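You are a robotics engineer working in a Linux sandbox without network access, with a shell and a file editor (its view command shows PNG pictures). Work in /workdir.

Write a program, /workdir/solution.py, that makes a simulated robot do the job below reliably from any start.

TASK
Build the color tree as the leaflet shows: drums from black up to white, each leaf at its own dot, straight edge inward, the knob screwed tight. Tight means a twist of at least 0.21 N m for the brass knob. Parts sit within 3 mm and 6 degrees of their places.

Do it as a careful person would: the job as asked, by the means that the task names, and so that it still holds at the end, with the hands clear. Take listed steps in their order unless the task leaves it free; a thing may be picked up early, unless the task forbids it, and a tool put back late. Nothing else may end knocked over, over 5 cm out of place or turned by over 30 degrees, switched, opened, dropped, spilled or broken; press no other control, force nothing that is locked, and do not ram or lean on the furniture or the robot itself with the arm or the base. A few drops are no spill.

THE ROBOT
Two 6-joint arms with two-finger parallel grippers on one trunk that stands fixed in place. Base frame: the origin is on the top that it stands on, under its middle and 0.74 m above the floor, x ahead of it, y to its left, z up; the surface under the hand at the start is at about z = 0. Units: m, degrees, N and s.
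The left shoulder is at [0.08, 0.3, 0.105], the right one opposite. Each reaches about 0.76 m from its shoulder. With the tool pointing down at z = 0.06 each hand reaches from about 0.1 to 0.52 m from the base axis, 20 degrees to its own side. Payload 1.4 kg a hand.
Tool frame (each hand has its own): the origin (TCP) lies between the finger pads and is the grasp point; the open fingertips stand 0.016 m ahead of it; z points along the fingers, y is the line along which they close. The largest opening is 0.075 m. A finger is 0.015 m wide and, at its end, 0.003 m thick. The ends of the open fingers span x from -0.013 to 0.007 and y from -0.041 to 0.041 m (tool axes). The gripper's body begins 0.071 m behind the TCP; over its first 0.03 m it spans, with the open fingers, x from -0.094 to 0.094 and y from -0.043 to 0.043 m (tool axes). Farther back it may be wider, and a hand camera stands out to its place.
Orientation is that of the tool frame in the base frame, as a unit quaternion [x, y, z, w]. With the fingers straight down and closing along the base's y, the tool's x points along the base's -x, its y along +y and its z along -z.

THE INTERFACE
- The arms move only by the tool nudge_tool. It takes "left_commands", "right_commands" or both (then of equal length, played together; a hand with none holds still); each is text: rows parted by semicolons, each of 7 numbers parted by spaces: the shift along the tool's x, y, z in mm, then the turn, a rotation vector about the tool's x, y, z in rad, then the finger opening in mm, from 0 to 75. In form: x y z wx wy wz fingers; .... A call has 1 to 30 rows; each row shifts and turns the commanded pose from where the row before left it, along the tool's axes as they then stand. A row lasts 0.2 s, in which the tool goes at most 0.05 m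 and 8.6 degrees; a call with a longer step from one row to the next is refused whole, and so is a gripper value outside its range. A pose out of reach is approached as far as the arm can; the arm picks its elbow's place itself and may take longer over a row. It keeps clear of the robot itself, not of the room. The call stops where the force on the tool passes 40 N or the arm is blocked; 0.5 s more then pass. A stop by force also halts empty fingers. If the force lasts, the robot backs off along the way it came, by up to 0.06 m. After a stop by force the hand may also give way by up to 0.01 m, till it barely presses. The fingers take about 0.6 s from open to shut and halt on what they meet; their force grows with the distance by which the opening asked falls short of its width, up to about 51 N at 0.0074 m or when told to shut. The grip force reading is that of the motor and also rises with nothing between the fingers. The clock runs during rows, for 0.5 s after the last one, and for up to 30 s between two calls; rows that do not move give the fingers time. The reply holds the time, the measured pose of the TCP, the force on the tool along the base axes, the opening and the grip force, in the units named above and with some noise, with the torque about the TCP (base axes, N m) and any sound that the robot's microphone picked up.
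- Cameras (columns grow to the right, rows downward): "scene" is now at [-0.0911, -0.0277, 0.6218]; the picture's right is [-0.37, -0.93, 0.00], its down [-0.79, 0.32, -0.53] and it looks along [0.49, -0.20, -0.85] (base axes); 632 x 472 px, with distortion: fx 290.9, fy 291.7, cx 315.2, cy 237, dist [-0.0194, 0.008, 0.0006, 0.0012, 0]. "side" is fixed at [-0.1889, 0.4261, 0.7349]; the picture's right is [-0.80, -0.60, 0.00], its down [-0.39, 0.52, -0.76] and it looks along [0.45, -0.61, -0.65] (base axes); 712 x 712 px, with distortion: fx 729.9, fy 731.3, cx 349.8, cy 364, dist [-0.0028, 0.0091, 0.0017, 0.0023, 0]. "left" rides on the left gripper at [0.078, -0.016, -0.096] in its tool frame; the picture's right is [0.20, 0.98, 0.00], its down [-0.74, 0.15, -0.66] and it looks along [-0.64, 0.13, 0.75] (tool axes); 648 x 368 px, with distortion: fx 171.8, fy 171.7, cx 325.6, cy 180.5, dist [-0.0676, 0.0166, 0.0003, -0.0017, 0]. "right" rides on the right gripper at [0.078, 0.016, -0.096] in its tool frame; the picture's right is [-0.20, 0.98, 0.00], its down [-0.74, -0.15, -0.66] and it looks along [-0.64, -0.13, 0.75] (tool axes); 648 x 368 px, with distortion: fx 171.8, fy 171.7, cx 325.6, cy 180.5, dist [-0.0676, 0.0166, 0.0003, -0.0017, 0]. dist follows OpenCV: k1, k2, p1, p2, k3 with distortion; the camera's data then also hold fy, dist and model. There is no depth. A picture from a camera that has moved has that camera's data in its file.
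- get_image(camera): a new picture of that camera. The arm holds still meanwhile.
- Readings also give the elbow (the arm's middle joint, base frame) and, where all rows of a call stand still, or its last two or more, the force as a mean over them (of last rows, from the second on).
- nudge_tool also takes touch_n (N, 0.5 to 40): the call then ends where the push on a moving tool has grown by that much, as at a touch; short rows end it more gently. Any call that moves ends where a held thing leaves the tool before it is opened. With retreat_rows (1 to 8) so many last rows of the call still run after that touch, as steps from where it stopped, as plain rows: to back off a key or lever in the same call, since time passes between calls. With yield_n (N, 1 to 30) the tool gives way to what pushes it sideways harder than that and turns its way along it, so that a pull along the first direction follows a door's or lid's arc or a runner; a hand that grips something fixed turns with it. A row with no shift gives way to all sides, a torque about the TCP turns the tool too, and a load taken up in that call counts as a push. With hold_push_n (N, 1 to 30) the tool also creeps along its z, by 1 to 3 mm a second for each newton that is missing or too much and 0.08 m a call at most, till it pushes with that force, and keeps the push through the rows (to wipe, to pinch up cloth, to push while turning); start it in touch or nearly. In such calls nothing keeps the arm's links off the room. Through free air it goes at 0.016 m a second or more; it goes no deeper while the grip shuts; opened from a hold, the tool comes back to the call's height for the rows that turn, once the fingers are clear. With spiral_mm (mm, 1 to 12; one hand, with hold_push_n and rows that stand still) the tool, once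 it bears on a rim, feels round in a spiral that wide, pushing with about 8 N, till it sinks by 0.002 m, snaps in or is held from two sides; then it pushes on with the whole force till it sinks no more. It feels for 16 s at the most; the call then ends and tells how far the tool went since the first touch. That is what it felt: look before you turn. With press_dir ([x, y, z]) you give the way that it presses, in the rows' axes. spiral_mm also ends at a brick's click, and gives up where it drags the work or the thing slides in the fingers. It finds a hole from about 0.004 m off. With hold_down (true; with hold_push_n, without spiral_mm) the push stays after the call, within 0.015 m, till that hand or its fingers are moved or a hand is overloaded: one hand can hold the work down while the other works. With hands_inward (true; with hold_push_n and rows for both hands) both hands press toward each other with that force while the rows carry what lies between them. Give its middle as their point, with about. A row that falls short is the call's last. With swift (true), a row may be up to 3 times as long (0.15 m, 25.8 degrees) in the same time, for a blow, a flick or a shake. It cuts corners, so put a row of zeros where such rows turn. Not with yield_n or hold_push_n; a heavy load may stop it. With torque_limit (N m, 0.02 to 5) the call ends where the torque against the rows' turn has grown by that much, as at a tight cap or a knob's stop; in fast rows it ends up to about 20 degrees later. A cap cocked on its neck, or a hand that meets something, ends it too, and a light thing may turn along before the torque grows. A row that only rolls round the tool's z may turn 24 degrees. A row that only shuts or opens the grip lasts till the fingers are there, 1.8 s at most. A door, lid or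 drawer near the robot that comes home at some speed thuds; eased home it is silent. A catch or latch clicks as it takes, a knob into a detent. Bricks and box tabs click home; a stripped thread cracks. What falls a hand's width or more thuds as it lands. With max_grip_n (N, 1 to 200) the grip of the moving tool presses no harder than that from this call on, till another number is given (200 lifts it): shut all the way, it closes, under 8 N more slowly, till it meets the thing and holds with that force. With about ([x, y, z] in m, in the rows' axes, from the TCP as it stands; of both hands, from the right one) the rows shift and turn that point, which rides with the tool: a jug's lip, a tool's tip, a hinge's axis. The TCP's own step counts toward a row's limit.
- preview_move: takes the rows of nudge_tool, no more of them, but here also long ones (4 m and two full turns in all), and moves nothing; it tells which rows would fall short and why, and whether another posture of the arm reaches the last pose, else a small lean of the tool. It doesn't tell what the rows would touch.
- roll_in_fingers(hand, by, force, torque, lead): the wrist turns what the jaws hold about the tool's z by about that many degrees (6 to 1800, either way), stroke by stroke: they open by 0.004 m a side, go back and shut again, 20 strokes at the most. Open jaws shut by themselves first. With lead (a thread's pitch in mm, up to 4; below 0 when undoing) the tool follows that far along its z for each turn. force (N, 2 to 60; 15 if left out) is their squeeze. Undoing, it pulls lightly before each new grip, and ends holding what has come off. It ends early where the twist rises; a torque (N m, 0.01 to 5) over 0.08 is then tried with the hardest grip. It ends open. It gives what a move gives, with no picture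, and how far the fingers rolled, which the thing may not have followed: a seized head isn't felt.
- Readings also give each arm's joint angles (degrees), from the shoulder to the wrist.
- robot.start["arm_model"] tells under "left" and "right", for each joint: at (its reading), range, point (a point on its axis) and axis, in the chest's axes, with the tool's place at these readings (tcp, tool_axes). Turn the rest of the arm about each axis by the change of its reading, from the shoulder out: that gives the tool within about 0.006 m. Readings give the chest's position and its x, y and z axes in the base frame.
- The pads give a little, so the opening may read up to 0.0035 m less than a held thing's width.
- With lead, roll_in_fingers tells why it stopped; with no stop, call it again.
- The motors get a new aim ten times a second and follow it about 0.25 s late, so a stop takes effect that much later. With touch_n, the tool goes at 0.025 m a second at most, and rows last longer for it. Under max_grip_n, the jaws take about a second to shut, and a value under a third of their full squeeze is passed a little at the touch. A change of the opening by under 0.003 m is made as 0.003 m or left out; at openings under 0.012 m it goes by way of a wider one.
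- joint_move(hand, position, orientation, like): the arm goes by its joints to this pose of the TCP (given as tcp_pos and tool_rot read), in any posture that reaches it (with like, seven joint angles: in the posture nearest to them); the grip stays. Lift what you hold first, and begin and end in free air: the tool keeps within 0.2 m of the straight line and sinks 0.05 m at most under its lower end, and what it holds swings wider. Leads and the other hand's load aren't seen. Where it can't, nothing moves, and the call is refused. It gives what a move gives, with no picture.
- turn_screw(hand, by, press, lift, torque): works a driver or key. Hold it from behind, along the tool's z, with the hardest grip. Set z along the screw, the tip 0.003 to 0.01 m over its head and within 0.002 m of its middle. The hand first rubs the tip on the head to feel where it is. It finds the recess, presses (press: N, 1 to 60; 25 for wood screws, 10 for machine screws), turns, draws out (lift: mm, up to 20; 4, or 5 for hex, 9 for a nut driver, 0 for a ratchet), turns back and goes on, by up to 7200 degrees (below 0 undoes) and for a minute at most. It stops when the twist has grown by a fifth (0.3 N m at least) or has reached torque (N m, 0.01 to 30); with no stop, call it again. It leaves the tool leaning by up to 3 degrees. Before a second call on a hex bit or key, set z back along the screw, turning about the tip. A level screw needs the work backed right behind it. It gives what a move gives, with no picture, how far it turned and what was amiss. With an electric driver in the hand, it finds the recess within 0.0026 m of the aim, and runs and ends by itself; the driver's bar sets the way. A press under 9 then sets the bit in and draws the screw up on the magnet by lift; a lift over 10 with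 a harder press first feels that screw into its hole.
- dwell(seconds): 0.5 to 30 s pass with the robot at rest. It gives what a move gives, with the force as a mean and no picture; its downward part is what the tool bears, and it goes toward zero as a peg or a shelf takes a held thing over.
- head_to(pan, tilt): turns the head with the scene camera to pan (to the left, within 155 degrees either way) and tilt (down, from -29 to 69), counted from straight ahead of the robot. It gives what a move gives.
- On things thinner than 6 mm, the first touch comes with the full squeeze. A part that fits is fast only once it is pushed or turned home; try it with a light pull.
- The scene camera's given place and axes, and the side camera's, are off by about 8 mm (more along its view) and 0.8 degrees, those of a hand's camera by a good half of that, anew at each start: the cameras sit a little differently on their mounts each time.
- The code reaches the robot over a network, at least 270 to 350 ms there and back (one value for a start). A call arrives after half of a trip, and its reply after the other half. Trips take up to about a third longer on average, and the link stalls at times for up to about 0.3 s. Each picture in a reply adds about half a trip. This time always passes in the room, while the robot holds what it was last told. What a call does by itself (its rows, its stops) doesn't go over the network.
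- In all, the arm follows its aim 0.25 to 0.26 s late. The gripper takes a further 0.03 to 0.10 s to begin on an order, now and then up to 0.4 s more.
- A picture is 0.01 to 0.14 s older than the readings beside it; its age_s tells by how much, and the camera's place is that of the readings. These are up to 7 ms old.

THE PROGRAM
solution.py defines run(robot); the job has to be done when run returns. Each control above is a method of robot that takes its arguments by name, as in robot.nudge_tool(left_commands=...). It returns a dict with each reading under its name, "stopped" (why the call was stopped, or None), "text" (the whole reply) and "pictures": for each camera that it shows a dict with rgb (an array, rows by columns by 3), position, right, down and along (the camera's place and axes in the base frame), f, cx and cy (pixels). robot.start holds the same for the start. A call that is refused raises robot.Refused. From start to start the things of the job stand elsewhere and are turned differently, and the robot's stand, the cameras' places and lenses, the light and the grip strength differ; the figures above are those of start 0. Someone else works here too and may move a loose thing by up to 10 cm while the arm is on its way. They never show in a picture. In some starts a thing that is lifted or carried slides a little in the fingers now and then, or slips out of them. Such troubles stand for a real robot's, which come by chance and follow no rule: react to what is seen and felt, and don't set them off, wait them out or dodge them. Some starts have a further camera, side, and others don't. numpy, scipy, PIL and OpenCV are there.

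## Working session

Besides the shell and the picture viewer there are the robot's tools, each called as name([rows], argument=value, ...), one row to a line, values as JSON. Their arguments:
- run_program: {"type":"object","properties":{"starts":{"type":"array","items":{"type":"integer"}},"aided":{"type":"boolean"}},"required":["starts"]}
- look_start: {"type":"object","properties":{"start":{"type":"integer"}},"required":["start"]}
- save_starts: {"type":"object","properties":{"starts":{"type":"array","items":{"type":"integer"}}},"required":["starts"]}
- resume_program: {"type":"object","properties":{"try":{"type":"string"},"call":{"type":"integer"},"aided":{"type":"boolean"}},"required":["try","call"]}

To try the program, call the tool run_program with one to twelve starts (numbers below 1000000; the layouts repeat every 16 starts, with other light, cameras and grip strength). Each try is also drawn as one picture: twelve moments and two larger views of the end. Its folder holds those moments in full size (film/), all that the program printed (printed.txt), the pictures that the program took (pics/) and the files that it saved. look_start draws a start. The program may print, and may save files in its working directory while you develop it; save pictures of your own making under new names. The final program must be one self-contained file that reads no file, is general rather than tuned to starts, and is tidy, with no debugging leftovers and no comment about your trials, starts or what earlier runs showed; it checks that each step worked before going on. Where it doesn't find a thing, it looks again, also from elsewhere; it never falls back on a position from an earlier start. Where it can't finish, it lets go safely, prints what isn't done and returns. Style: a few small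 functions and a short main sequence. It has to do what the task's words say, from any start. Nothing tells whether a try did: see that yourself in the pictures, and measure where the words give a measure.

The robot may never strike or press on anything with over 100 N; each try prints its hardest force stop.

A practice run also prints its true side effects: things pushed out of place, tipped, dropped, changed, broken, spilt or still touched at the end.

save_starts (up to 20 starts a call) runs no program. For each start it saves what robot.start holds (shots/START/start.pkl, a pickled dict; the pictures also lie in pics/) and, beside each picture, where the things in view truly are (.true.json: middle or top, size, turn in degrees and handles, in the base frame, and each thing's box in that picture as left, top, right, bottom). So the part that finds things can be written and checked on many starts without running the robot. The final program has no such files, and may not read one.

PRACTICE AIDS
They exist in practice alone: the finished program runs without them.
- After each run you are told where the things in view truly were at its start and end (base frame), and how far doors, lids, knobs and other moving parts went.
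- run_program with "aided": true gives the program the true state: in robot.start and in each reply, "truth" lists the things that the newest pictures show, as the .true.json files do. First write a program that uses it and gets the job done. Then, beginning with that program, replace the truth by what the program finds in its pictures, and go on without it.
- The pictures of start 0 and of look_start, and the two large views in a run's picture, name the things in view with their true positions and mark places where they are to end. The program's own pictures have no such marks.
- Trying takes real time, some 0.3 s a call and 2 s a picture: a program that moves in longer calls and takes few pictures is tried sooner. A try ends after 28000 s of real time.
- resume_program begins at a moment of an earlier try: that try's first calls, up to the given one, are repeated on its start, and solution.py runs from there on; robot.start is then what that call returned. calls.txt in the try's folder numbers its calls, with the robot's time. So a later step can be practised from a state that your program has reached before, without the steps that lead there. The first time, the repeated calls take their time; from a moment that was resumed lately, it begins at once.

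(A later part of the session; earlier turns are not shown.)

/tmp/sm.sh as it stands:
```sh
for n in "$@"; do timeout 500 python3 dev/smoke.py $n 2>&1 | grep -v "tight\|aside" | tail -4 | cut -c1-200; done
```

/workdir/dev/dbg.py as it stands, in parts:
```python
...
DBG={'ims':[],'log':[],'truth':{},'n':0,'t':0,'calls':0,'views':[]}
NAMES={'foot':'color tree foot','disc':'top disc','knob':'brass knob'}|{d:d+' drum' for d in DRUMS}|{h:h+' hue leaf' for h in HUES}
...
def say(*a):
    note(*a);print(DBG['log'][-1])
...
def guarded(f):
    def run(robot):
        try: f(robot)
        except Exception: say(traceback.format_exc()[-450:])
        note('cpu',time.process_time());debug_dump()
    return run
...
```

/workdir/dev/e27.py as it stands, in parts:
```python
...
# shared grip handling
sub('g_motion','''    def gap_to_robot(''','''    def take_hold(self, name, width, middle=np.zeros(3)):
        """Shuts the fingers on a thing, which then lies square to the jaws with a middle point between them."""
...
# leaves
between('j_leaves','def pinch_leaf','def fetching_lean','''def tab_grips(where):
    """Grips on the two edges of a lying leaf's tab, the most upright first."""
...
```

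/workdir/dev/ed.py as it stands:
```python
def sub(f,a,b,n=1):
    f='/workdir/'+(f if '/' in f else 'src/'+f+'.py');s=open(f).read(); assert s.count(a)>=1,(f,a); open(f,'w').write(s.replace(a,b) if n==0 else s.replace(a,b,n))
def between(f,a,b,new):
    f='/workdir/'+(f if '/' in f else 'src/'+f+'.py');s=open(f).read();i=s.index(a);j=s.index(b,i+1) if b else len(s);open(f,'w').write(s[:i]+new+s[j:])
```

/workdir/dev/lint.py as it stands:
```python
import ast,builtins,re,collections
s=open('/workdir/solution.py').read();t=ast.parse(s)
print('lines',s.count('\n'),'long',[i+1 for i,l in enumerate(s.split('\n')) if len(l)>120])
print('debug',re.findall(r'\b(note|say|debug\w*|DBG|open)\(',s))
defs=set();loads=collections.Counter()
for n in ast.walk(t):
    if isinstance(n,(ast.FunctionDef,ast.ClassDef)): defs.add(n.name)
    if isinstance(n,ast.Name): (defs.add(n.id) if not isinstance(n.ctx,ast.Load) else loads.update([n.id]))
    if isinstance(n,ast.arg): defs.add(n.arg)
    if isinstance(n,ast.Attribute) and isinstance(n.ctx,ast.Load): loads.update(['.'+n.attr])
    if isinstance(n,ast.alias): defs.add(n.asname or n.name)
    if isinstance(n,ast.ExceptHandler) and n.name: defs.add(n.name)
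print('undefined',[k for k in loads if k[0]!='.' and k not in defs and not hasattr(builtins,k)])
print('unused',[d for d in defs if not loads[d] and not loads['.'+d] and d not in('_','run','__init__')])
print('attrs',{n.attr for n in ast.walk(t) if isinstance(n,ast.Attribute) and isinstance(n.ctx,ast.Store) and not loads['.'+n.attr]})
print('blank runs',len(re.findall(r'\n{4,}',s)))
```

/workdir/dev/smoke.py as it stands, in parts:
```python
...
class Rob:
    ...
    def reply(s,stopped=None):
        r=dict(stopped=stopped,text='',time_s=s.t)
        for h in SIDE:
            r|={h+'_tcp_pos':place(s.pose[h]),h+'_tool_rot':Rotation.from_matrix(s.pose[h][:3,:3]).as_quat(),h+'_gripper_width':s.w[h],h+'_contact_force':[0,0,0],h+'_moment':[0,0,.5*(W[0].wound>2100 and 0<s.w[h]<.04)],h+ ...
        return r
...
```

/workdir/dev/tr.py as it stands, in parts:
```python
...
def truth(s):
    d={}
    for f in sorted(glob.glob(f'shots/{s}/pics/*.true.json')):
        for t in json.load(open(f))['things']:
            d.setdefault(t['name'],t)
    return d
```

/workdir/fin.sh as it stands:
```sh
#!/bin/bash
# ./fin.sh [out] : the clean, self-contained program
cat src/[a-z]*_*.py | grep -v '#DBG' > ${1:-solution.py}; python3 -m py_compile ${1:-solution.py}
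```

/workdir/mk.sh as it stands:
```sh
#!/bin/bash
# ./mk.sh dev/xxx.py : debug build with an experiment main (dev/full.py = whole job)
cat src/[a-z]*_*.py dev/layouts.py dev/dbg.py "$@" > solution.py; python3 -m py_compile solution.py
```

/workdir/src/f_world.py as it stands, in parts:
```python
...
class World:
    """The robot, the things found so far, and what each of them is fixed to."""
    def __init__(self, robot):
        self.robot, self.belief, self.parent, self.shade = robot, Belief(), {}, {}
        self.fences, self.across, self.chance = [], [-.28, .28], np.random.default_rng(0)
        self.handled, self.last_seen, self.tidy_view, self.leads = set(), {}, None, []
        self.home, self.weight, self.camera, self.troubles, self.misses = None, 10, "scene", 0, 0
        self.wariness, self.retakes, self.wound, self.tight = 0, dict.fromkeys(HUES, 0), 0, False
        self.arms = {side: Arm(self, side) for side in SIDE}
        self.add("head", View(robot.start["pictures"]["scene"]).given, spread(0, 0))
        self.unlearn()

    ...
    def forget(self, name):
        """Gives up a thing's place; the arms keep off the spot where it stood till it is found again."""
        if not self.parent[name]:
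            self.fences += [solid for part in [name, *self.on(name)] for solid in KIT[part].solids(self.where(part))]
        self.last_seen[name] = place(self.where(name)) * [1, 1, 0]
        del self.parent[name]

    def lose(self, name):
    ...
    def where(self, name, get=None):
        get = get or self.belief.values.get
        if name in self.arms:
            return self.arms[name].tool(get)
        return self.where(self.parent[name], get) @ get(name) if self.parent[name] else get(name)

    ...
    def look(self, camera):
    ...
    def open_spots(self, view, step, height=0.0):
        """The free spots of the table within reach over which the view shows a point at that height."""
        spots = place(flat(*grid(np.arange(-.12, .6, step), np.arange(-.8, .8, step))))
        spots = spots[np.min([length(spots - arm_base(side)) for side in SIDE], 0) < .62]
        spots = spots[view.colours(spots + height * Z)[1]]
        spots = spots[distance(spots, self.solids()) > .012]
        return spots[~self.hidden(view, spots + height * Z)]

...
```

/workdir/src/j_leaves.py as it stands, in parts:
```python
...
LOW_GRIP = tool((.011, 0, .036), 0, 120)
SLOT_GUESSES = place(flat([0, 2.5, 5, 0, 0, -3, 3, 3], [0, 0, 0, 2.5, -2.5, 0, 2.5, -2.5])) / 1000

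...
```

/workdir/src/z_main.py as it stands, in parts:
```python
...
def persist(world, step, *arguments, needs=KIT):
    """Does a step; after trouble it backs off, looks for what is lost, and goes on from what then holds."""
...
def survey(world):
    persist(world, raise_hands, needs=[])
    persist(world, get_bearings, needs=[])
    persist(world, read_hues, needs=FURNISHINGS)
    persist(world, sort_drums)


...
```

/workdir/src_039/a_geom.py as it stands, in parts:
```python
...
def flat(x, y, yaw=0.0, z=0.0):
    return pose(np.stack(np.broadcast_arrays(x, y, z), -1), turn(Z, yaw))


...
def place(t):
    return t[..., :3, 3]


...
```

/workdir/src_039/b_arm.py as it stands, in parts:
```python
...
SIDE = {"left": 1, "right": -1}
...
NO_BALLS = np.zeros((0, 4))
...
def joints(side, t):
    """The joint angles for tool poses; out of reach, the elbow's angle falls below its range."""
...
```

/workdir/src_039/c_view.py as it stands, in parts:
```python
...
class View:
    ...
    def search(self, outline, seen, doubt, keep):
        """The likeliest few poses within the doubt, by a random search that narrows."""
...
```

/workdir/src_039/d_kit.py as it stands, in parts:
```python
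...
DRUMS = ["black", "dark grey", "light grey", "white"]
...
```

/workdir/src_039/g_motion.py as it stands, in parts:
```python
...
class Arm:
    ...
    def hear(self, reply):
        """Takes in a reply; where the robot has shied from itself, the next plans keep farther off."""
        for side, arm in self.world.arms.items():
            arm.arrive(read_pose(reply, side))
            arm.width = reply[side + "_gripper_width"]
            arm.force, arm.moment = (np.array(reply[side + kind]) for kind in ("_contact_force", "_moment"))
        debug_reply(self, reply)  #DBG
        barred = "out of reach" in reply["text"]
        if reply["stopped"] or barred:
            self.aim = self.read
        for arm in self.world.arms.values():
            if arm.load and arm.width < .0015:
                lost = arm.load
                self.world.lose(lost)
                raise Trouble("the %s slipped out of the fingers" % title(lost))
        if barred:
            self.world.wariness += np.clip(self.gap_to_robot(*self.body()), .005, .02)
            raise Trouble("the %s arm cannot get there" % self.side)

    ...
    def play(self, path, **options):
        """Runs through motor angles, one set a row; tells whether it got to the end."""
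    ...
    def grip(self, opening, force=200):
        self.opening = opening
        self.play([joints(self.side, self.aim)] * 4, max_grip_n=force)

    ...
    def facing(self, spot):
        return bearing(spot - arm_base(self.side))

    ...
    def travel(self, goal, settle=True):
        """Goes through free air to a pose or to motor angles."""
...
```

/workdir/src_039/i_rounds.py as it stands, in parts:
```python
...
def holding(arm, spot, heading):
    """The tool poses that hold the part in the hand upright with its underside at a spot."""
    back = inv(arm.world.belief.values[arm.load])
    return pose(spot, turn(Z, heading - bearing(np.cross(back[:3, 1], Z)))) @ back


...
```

```bash
cd /workdir && grep -hE "BIAS|corner|slid |upright|down |miss |IN " runs/042_start{146,149,152}/log.txt | cut -c1-110 | sed -E 's/^\[[0-9]+s c[0-9]+\] +//' | awk '{ if ($1=="BIAS"||$1=="IN"||$1=="miss") {printf "%s\n", $0} else {$2=""; printf "%s | ", $0} }' | head -60; sed -n 80,90p dev/dbg.py | cut -c1-250; grep -n "def seat" -A6 src/d_kit.py; grep -n "TAB_" src/d_kit.py
```

```text
BIAS green [ 0. -4.  0.]
corner  [-3.1 -0.3 11.5] | slid  [ 0.4 1. 11.3] | upright  [-0.6 0.2 11.8] | down  [-5.9 2.9 9.8] | miss green 0 true [-4.5 -1.  13.  -0. ] tilt 1
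corner  [-1.9 0.2 11.4] | slid  [ 0.9 -0.3 11. ] | upright  [-0.3 0.7 11.7] | down  [-1.4 4.6 -0.9] | IN green true [-0.2 -1.  -0.  -0. ] tilt 1
BIAS teal [-4. -3.  0.]
corner  [-1.5 -0.6 11.9] | slid  [ 1.6 -0.2 11.5] | upright  [4.6 2. 5.3] | down  [ 4.8 2.2 -2.6] | IN teal true [-0.1 -0.1 -0.   0. ] tilt 1
BIAS blue [-9.  0.  0.]
corner  [-0.3 0. 10.2] | slid  [1.4 0.2 9.7] | upright  [ 7.6 -1.3 2.6] | down  [ 7.2 -1.1 0.7] | IN blue true [-0.8 -1.3 -0.   0. ] tilt 1
BIAS blue [ 0. -4.  0.]
corner  [-2.7 -0.5 12.5] | slid  [ 0.1 -0.3 11.9] | upright  [ 0.5 0. 11.9] | down  [-4.5 1.1 10.9] | miss blue 0 true [-3.7 -2.3 14.   0. ] tilt 2
corner  [-1.3 0.6 13.3] | slid  [ 1.2 1. 12.9] | upright  [ 2.5 1.5 12.5] | down  [-3. 3.7 -1.3] | IN blue true [ 0.2  0.9 -0.   0. ] tilt 1
BIAS teal [-4. -3.  0.]
corner  [-3.3 -2. 12.5] | slid  [-0.7 -0.7 12.2] | upright  [-0.6 -0.9 12.2] | down  [-0.3 -0.4 11.5] | miss teal 0 true [-4.7 -3.1 14.  -0. ] tilt 2
corner  [-4. -0.5 12.5] | slid  [ 1.2 -0.4 12.2] | upright  [ 0.3 -0.8 12.7] | down  [-3.2 2.1 10.6] | miss teal 1 true [-4.  -1.9 13.  -0. ] tilt 2
corner  [-1. 1.8 9.5] | slid  [1.5 3.8 8.6] | upright  [ 1.4 1.8 10.1] | down  [ 1. 2.7 -1.9] | IN teal true [ 0.8 -0.5 -0.  -0. ] tilt 1
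BIAS green [-9.  0.  0.]
corner  [0.5 0.6 9.1] | slid  [2.3 0.3 8.2] | upright  [ 3.2 -0.3 12.5] | down  [ 3.1 0.8 10.9] | miss green 0 true [-4.7 -0.8 13.  -0. ] tilt 2
corner  [-1.5 0.5 10. ] | slid  [-0.1 -0.1 8.5] | upright  [6.9 1.9 0.4] | down  [ 6.7 1.9 -1.2] | IN green true [ 0.2 -0.1 -0.  -0. ] tilt 1
BIAS teal [-6.  0.  0.]
corner  [0.1 0.8 8.3] | slid  [5.2 0.6 5. ] | upright  [ 6.7 -0. 5. ] | down  [ 6.3 0.2 -2.2] | IN teal true [-0.3  0.2 -0.   0. ] tilt 1
BIAS blue [0. 4. 0.]
corner  [-2.8 0.3 12.7] | slid  [ 0.6 1.8 12.5] | upright  [-1.1 1.5 12.6] | down  [-6.3 2.2 11.7] | miss blue 0 true [-4.8  7.2 14.   0. ] tilt 2
corner  [-2.5 1.4 12.6] | slid  [ 1.2 0.7 12.2] | upright  [ 0.7 0.2 12.4] | down  [-6.3 2.4 11.6] | miss blue 1 true [-3.2  6.1 14.   0. ] tilt 2
corner  [-3.6 1.2 12.6] | slid  [-0.9 1.4 12.5] | upright  [-3.6 1.7 12.5] | down  [-10.3 2.8 11.6] | miss blue 2 true [-4.   5.9 14.   1. ] tilt 3
corner  [-3. 0. 12.8] | slid  [-0.4 0. 12.1] | upright  [-2.3 1. 12.2] | down  [-6.5 1.5 11.5] | miss blue 3 true [-5.6  7.8 14.   0. ] tilt 2
corner  [-0. -0.8 8. ] | slid  [ 1.2 -0.4 9. ] | upright  [ 1.8 -0.7 7. ] | down  [ 2.1 -0.9 -1.7] | IN blue true [ 0.   0.2 -0.   0. ] tilt 1
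BIAS green [6. 0. 0.]
corner  [-2.5 0.4 12.3] | slid  [ 0.4 -0.3 11.9] | upright  [-0.7 -0. 12.3] | down  [-5. 0.8 0.6] | IN green true [-0.3  0.2 -0.   0. ] tilt 1
    DBG['chance']=(scores[b],scores[far].max(initial=-9),place(poses[b]));DBG.setdefault('chances',[]).append((name,*DBG['chance']))
    note('  find',name,f'{scores[b]:.2f} next {scores[far].max(initial=-9):.2f}',place(poses[b])*1000,yaw(poses[b]).round())
def debug_leaf(view,hue):
    t,f=view.truth.get(NAMES[hue]),view.truth.get(NAMES['foot'])
    if not t or not f: return ''
    F=true_pose('foot',f);F[2,3]=0
    return f"true {mm(inv(F@seat(hue))@true_pose(hue,t))[[0,1,2,5]]} tilt {t[4]}"
def debug_survey(world):
    lay=min(LAYOUTS,key=lambda l:length(np.array(l['color tree foot'][:2])-place(world.where('foot'))[:2]))
    return np.array([length(place(world.where(n))[:2]-place(true_pose(n,lay[NAMES[n]]))[:2])*1000 for n in NAMES]).round()
def debug_end(world):
33:def seat(hue):
34-    """Where a leaf stands in the foot's frame: the dots follow each other in the order of HUES."""
35-    return flat(0, 0, 45 * list(HUES).index(hue)) @ pose(LEAF_SEAT)
36-
37-
38-class Foot:
39-    balls = np.zeros((0, 4))
--
172:def seat_height(name):
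173-    return FOOT_TOP + sum(KIT[below].height for below in STACK[:STACK.index(name)])
174-
175-
176-def landing(name):
177-    """The height at which a part comes to rest on the rod; the knob is caught by its thread."""
178-    return ROD_TOP - .006 if name == "knob" else seat_height(name)
11:CHIP_WIDTH, CHIP_HEIGHT, TAB_HEIGHT, LEAF_HEIGHT, LEAF_HALF = .021, .0234, .015, .132, .002
12:TAB_INNER, TAB_OUTER, TAB_WIDTH = .0015, .0405, .039
95:        self.levels = TAB_HEIGHT + CHIP_HEIGHT * np.arange(len(rows) + 1)
96:        corners = [(TAB_INNER, 0), (TAB_OUTER, 0), (TAB_OUTER, TAB_HEIGHT)]
99:        corners += [(0, LEAF_HEIGHT), (0, TAB_HEIGHT), (TAB_INNER, TAB_HEIGHT)]
106:        neck = np.array([[TAB_INNER, 0, TAB_HEIGHT], [TAB_OUTER, 0, TAB_HEIGHT]])
115:            style = dict(step=chroma(self.colour) if max(a[2], b[2]) > TAB_HEIGHT else (0, 0, 0), weight=.3)
```

```bash
cd /workdir/dev && python3 - <<'E'
from ed import *
sub('j_leaves','flat([0, 2.5, 5, 0, 0, -3, 3, 3], [0, 0, 0, 2.5, -2.5, 0, 2.5, -2.5])','flat([0, 2.5, 2, 2, 5, 2, 2, -3], [0, 0, 3, -3, 0, 5.5, -5.5, 0])')
sub('g_motion','if arm.load and arm.width < .0015:','if arm.load and (arm.width < .0015 or arm is self and "left the tool" in reply["text"]):')
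sub('f_world','self.fences, self.across, self.chance = [], [-.28, .28], np.random.default_rng(0)','self.fences, self.across, self.rear, self.chance = [], [-.28, .28], -.12, np.random.default_rng(0)')
sub('f_world','''        self.last_seen[name] = place(self.where(name)) * [1, 1, 0]
''','''        self.last_seen[name] = place(self.where(name)) * [1, 1, 0]
        self.rear = min(self.rear, self.last_seen[name][0] - .1)
''')
sub('f_world','np.arange(-.12, .6, step)','np.arange(self.rear, .6, step)')
E
cd ..; cat dev/drop2.py | cut -c1-220
```

```text
_right_way_up=right_way_up;DROPS={}
def right_way_up(world,name):
    arm=_right_way_up(world,name)
    if DROPS.get(name): return arm
    DROPS[name]=1;u=world.chance.uniform
    hs=easy_headings(arm,lambda h:on_axis(arm,ROD_TOP,h),-.1)
    share=max(0,u(-.2,.45))
    if len(hs) and share:
        c=arm.route(arm.solve(on_axis(arm,ROD_TOP+.025,hs.mean())))
        if c is not None:
            p=arm.sweep(c);arm.play(p[:max(1,int(share*len(p)))])
    say('DROP',name,round(share,2),(place(world.where(name))*1000).round())
    arm.grip(.075);arm.opening=0
    try: arm.play([joints(arm.side,arm.aim)]*6)
    finally: say('  fell',world.look('scene').truth.get(NAMES[name]))
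    return arm
def run(robot):
    world=World(robot);world.chance=np.random.default_rng(int(abs(robot.start['left_tcp_pos'][0])*1e4))
    survey(world);world.handled|=set()
    for name in STACK:
        try: persist(world,stack,name);say('OK',name)
        except Defeat as d:
            say('FAIL',name,d,DBG['truth'].get(NAMES[name]));break
run=guarded(run)
```

```bash
cd /workdir && cat > dev/drop3.py <<'E'
_right_way_up=right_way_up;DROPS={}
def right_way_up(world,name):
    arm=_right_way_up(world,name)
    if DROPS.get(name): return arm
    DROPS[name]=1
    spot=np.array([-.115,SIDE[arm.side]*(.15 if name=='black' else .24),.07])
    poses=holding(arm,spot,arm.facing(spot)+np.arange(-110,111,10))
    ease=arm.ease(poses,.05,[name],NO_BALLS)
    if ease.max()>0:
        with contextlib.suppress(Trouble): arm.travel(poses[ease.argmax()])
    say('DROP',name,round(ease.max(),2),(place(world.where(name))*1000).round())
    arm.grip(.075);arm.opening=0
    try: arm.play([joints(arm.side,arm.aim)]*6)
    finally: say('  fell',world.look('scene').truth.get(NAMES[name]))
    return arm
def run(robot):
    world=World(robot)
    survey(world)
    for name in DRUMS[:2]:
        try: persist(world,stack,name);say('OK',name)
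        except Defeat as d:
            say('FAIL',name,d,DBG['truth'].get(NAMES[name]));break
run=guarded(run)
E
./mk.sh dev/drop3.py && bash /tmp/sm.sh 0 | head; ./mk.sh dev/drop3.py
```

```text
The colour tree is built.
layout 0 robot time 1803 cpu 55
```

run_program(starts=[143,149], aided=true)

```text
start 143: the program ran to its end; ended at 494 s after 197 calls; force stops 0; side effects: none; picture: runs/043_start143/film.png
truly, at the start (base frame, m): color tree foot middle [0.249, -0.181, 0.087], turned -3.0 degrees; black drum middle [-0.049, -0.25, 0.016], turned -38.0 degrees; dark grey drum middle [0.113, 0.046, 0.014], turned -34.0 degrees; light grey drum middle [0.057, -0.464, 0.016], turned 16.0 degrees; white drum middle [0.039, -0.141, 0.015], turned 88.0 degrees; green hue leaf middle [0.336, 0.112, 0.075], turned -3.0 degrees; red hue leaf middle [0.333, 0.067, 0.076], turned -3.0 degrees; purple hue leaf middle [0.331, 0.021, 0.076], turned -3.0 degrees; yellow hue leaf middle [0.33, -0.025, 0.075], turned -3.0 degrees; blue hue leaf middle [0.296, -0.36, 0.076], turned -15.0 degrees; pink hue leaf middle [0.283, -0.405, 0.075], turned -15.0 degrees; orange hue leaf middle [0.271, -0.449, 0.075], turned -15.0 degrees; teal hue leaf middle [0.249, -0.491, 0.075], turned -15.0 degrees; top disc middle [0.073, 0.154, 0.007], turned -32.0 degrees; brass knob middle [-0.014, -0.423, 0.009], turned -84.0 degrees; leaf holder middle [0.257, -0.421, 0.012], turned -105.0 degrees
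truly, at the end (base frame, m): color tree foot middle [0.249, -0.181, 0.087], turned -3.0 degrees; black drum middle [0.249, -0.181, 0.042], turned 42.0 degrees; dark grey drum middle [0.249, -0.182, 0.071], turned 157.0 degrees; light grey drum middle [0.057, -0.464, 0.016], turned 16.0 degrees; white drum middle [0.039, -0.141, 0.015], turned 88.0 degrees; green hue leaf middle [0.336, 0.112, 0.075], turned -3.0 degrees; red hue leaf middle [0.333, 0.067, 0.076], turned -3.0 degrees; purple hue leaf middle [0.331, 0.021, 0.076], turned -3.0 degrees; yellow hue leaf middle [0.33, -0.025, 0.075], turned -3.0 degrees; blue hue leaf middle [0.296, -0.36, 0.076], turned -15.0 degrees; pink hue leaf middle [0.283, -0.405, 0.075], turned -15.0 degrees; orange hue leaf middle [0.271, -0.449, 0.075], turned -15.0 degrees; teal hue leaf middle [0.249, -0.491, 0.075], turned -15.0 degrees; top disc middle [0.073, 0.154, 0.007], turned -32.0 degrees; brass knob middle [-0.014, -0.423, 0.009], turned -84.0 degrees; leaflet middle [0.514, -0.163, 0.133], turned -96.0 degrees
[218s c70] DROP black 1.000 [-114. -150.   70.]
[223s c73]   fell [-0.104, -0.171, 0.016, 123.0, 0]
Trouble: the black drum slipped out of the fingers
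[292s c100] OK black
[324s c112] DROP dark grey 1.000 [-114.  240.   70.]
[329s c115]   fell None
Trouble: the dark grey drum slipped out of the fingers
[347s c121] aside dark grey ('left', -153, np.int64(-35))
[386s c134]   ! left ['heard: thud'] stopped in row 9 (left hand): the held thing left the tool; the comman
Trouble: the dark grey drum slipped out of the fingers
Trouble: the dark grey drum is not where it was
[403s c141] gather dark grey left 0.014 [277.5 255.6  32.3] 29.999
[494s c178] OK dark grey

start 149: the program ran to its end; ended at 274 s after 92 calls; force stops 0; side effects: ct black on the floor; picture: runs/043_start149/film.png
truly, at the start (base frame, m): color tree foot middle [0.412, -0.213, 0.087], turned 6.0 degrees; black drum middle [0.252, -0.422, 0.016], turned 137.0 degrees; dark grey drum middle [0.101, -0.044, 0.014], turned 120.0 degrees; light grey drum middle [0.185, -0.45, 0.016], turned 172.0 degrees; white drum middle [0.227, -0.179, 0.015], turned 14.0 degrees; green hue leaf middle [0.448, 0.109, 0.075], turned -11.0 degrees; red hue leaf middle [0.438, 0.064, 0.076], turned -11.0 degrees; purple hue leaf middle [0.43, 0.018, 0.076], turned -11.0 degrees; yellow hue leaf middle [0.421, -0.027, 0.075], turned -11.0 degrees; blue hue leaf middle [0.399, -0.387, 0.076], turned -7.0 degrees; pink hue leaf middle [0.394, -0.433, 0.075], turned -7.0 degrees; orange hue leaf middle [0.389, -0.479, 0.075], turned -7.0 degrees; teal hue leaf middle [0.373, -0.523, 0.075], turned -7.0 degrees; top disc middle [0.122, -0.181, 0.007], turned -138.0 degrees; brass knob middle [0.116, -0.474, 0.009], turned -137.0 degrees; leaf holder middle [0.413, 0.045, 0.012], turned -101.0 degrees
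truly, at the end (base frame, m): color tree foot middle [0.412, -0.213, 0.087], turned 6.0 degrees; black drum middle [0.335, -0.316, -0.721], turned -121.0 degrees; dark grey drum middle [0.101, -0.044, 0.014], turned 120.0 degrees; light grey drum middle [0.185, -0.45, 0.016], turned 172.0 degrees; white drum middle [0.227, -0.179, 0.015], turned 14.0 degrees; green hue leaf middle [0.448, 0.109, 0.075], turned -11.0 degrees; red hue leaf middle [0.438, 0.064, 0.076], turned -11.0 degrees; purple hue leaf middle [0.43, 0.018, 0.076], turned -11.0 degrees; yellow hue leaf middle [0.421, -0.027, 0.075], turned -11.0 degrees; blue hue leaf middle [0.399, -0.387, 0.076], turned -7.0 degrees; pink hue leaf middle [0.394, -0.433, 0.075], turned -7.0 degrees; orange hue leaf middle [0.389, -0.479, 0.075], turned -7.0 degrees; teal hue leaf middle [0.373, -0.523, 0.075], turned -7.0 degrees; top disc middle [0.122, -0.181, 0.007], turned -138.0 degrees; brass knob middle [0.116, -0.474, 0.009], turned -137.0 degrees; set square middle [0.069, 0.619, 0.187], turned 104.0 degrees
[158s c50] DROP black 1.000 [-115. -151.   68.]
[160s c51]   ! right ['heard: thud, thud'] None
[162s c53]   fell [0.335, -0.316, -0.721, -121.0, 90]
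Trouble: the black drum slipped out of the fingers
[273s c84] FAIL black cannot find the black drum [0.335, -0.316, -0.721, -121.0, 90]
```

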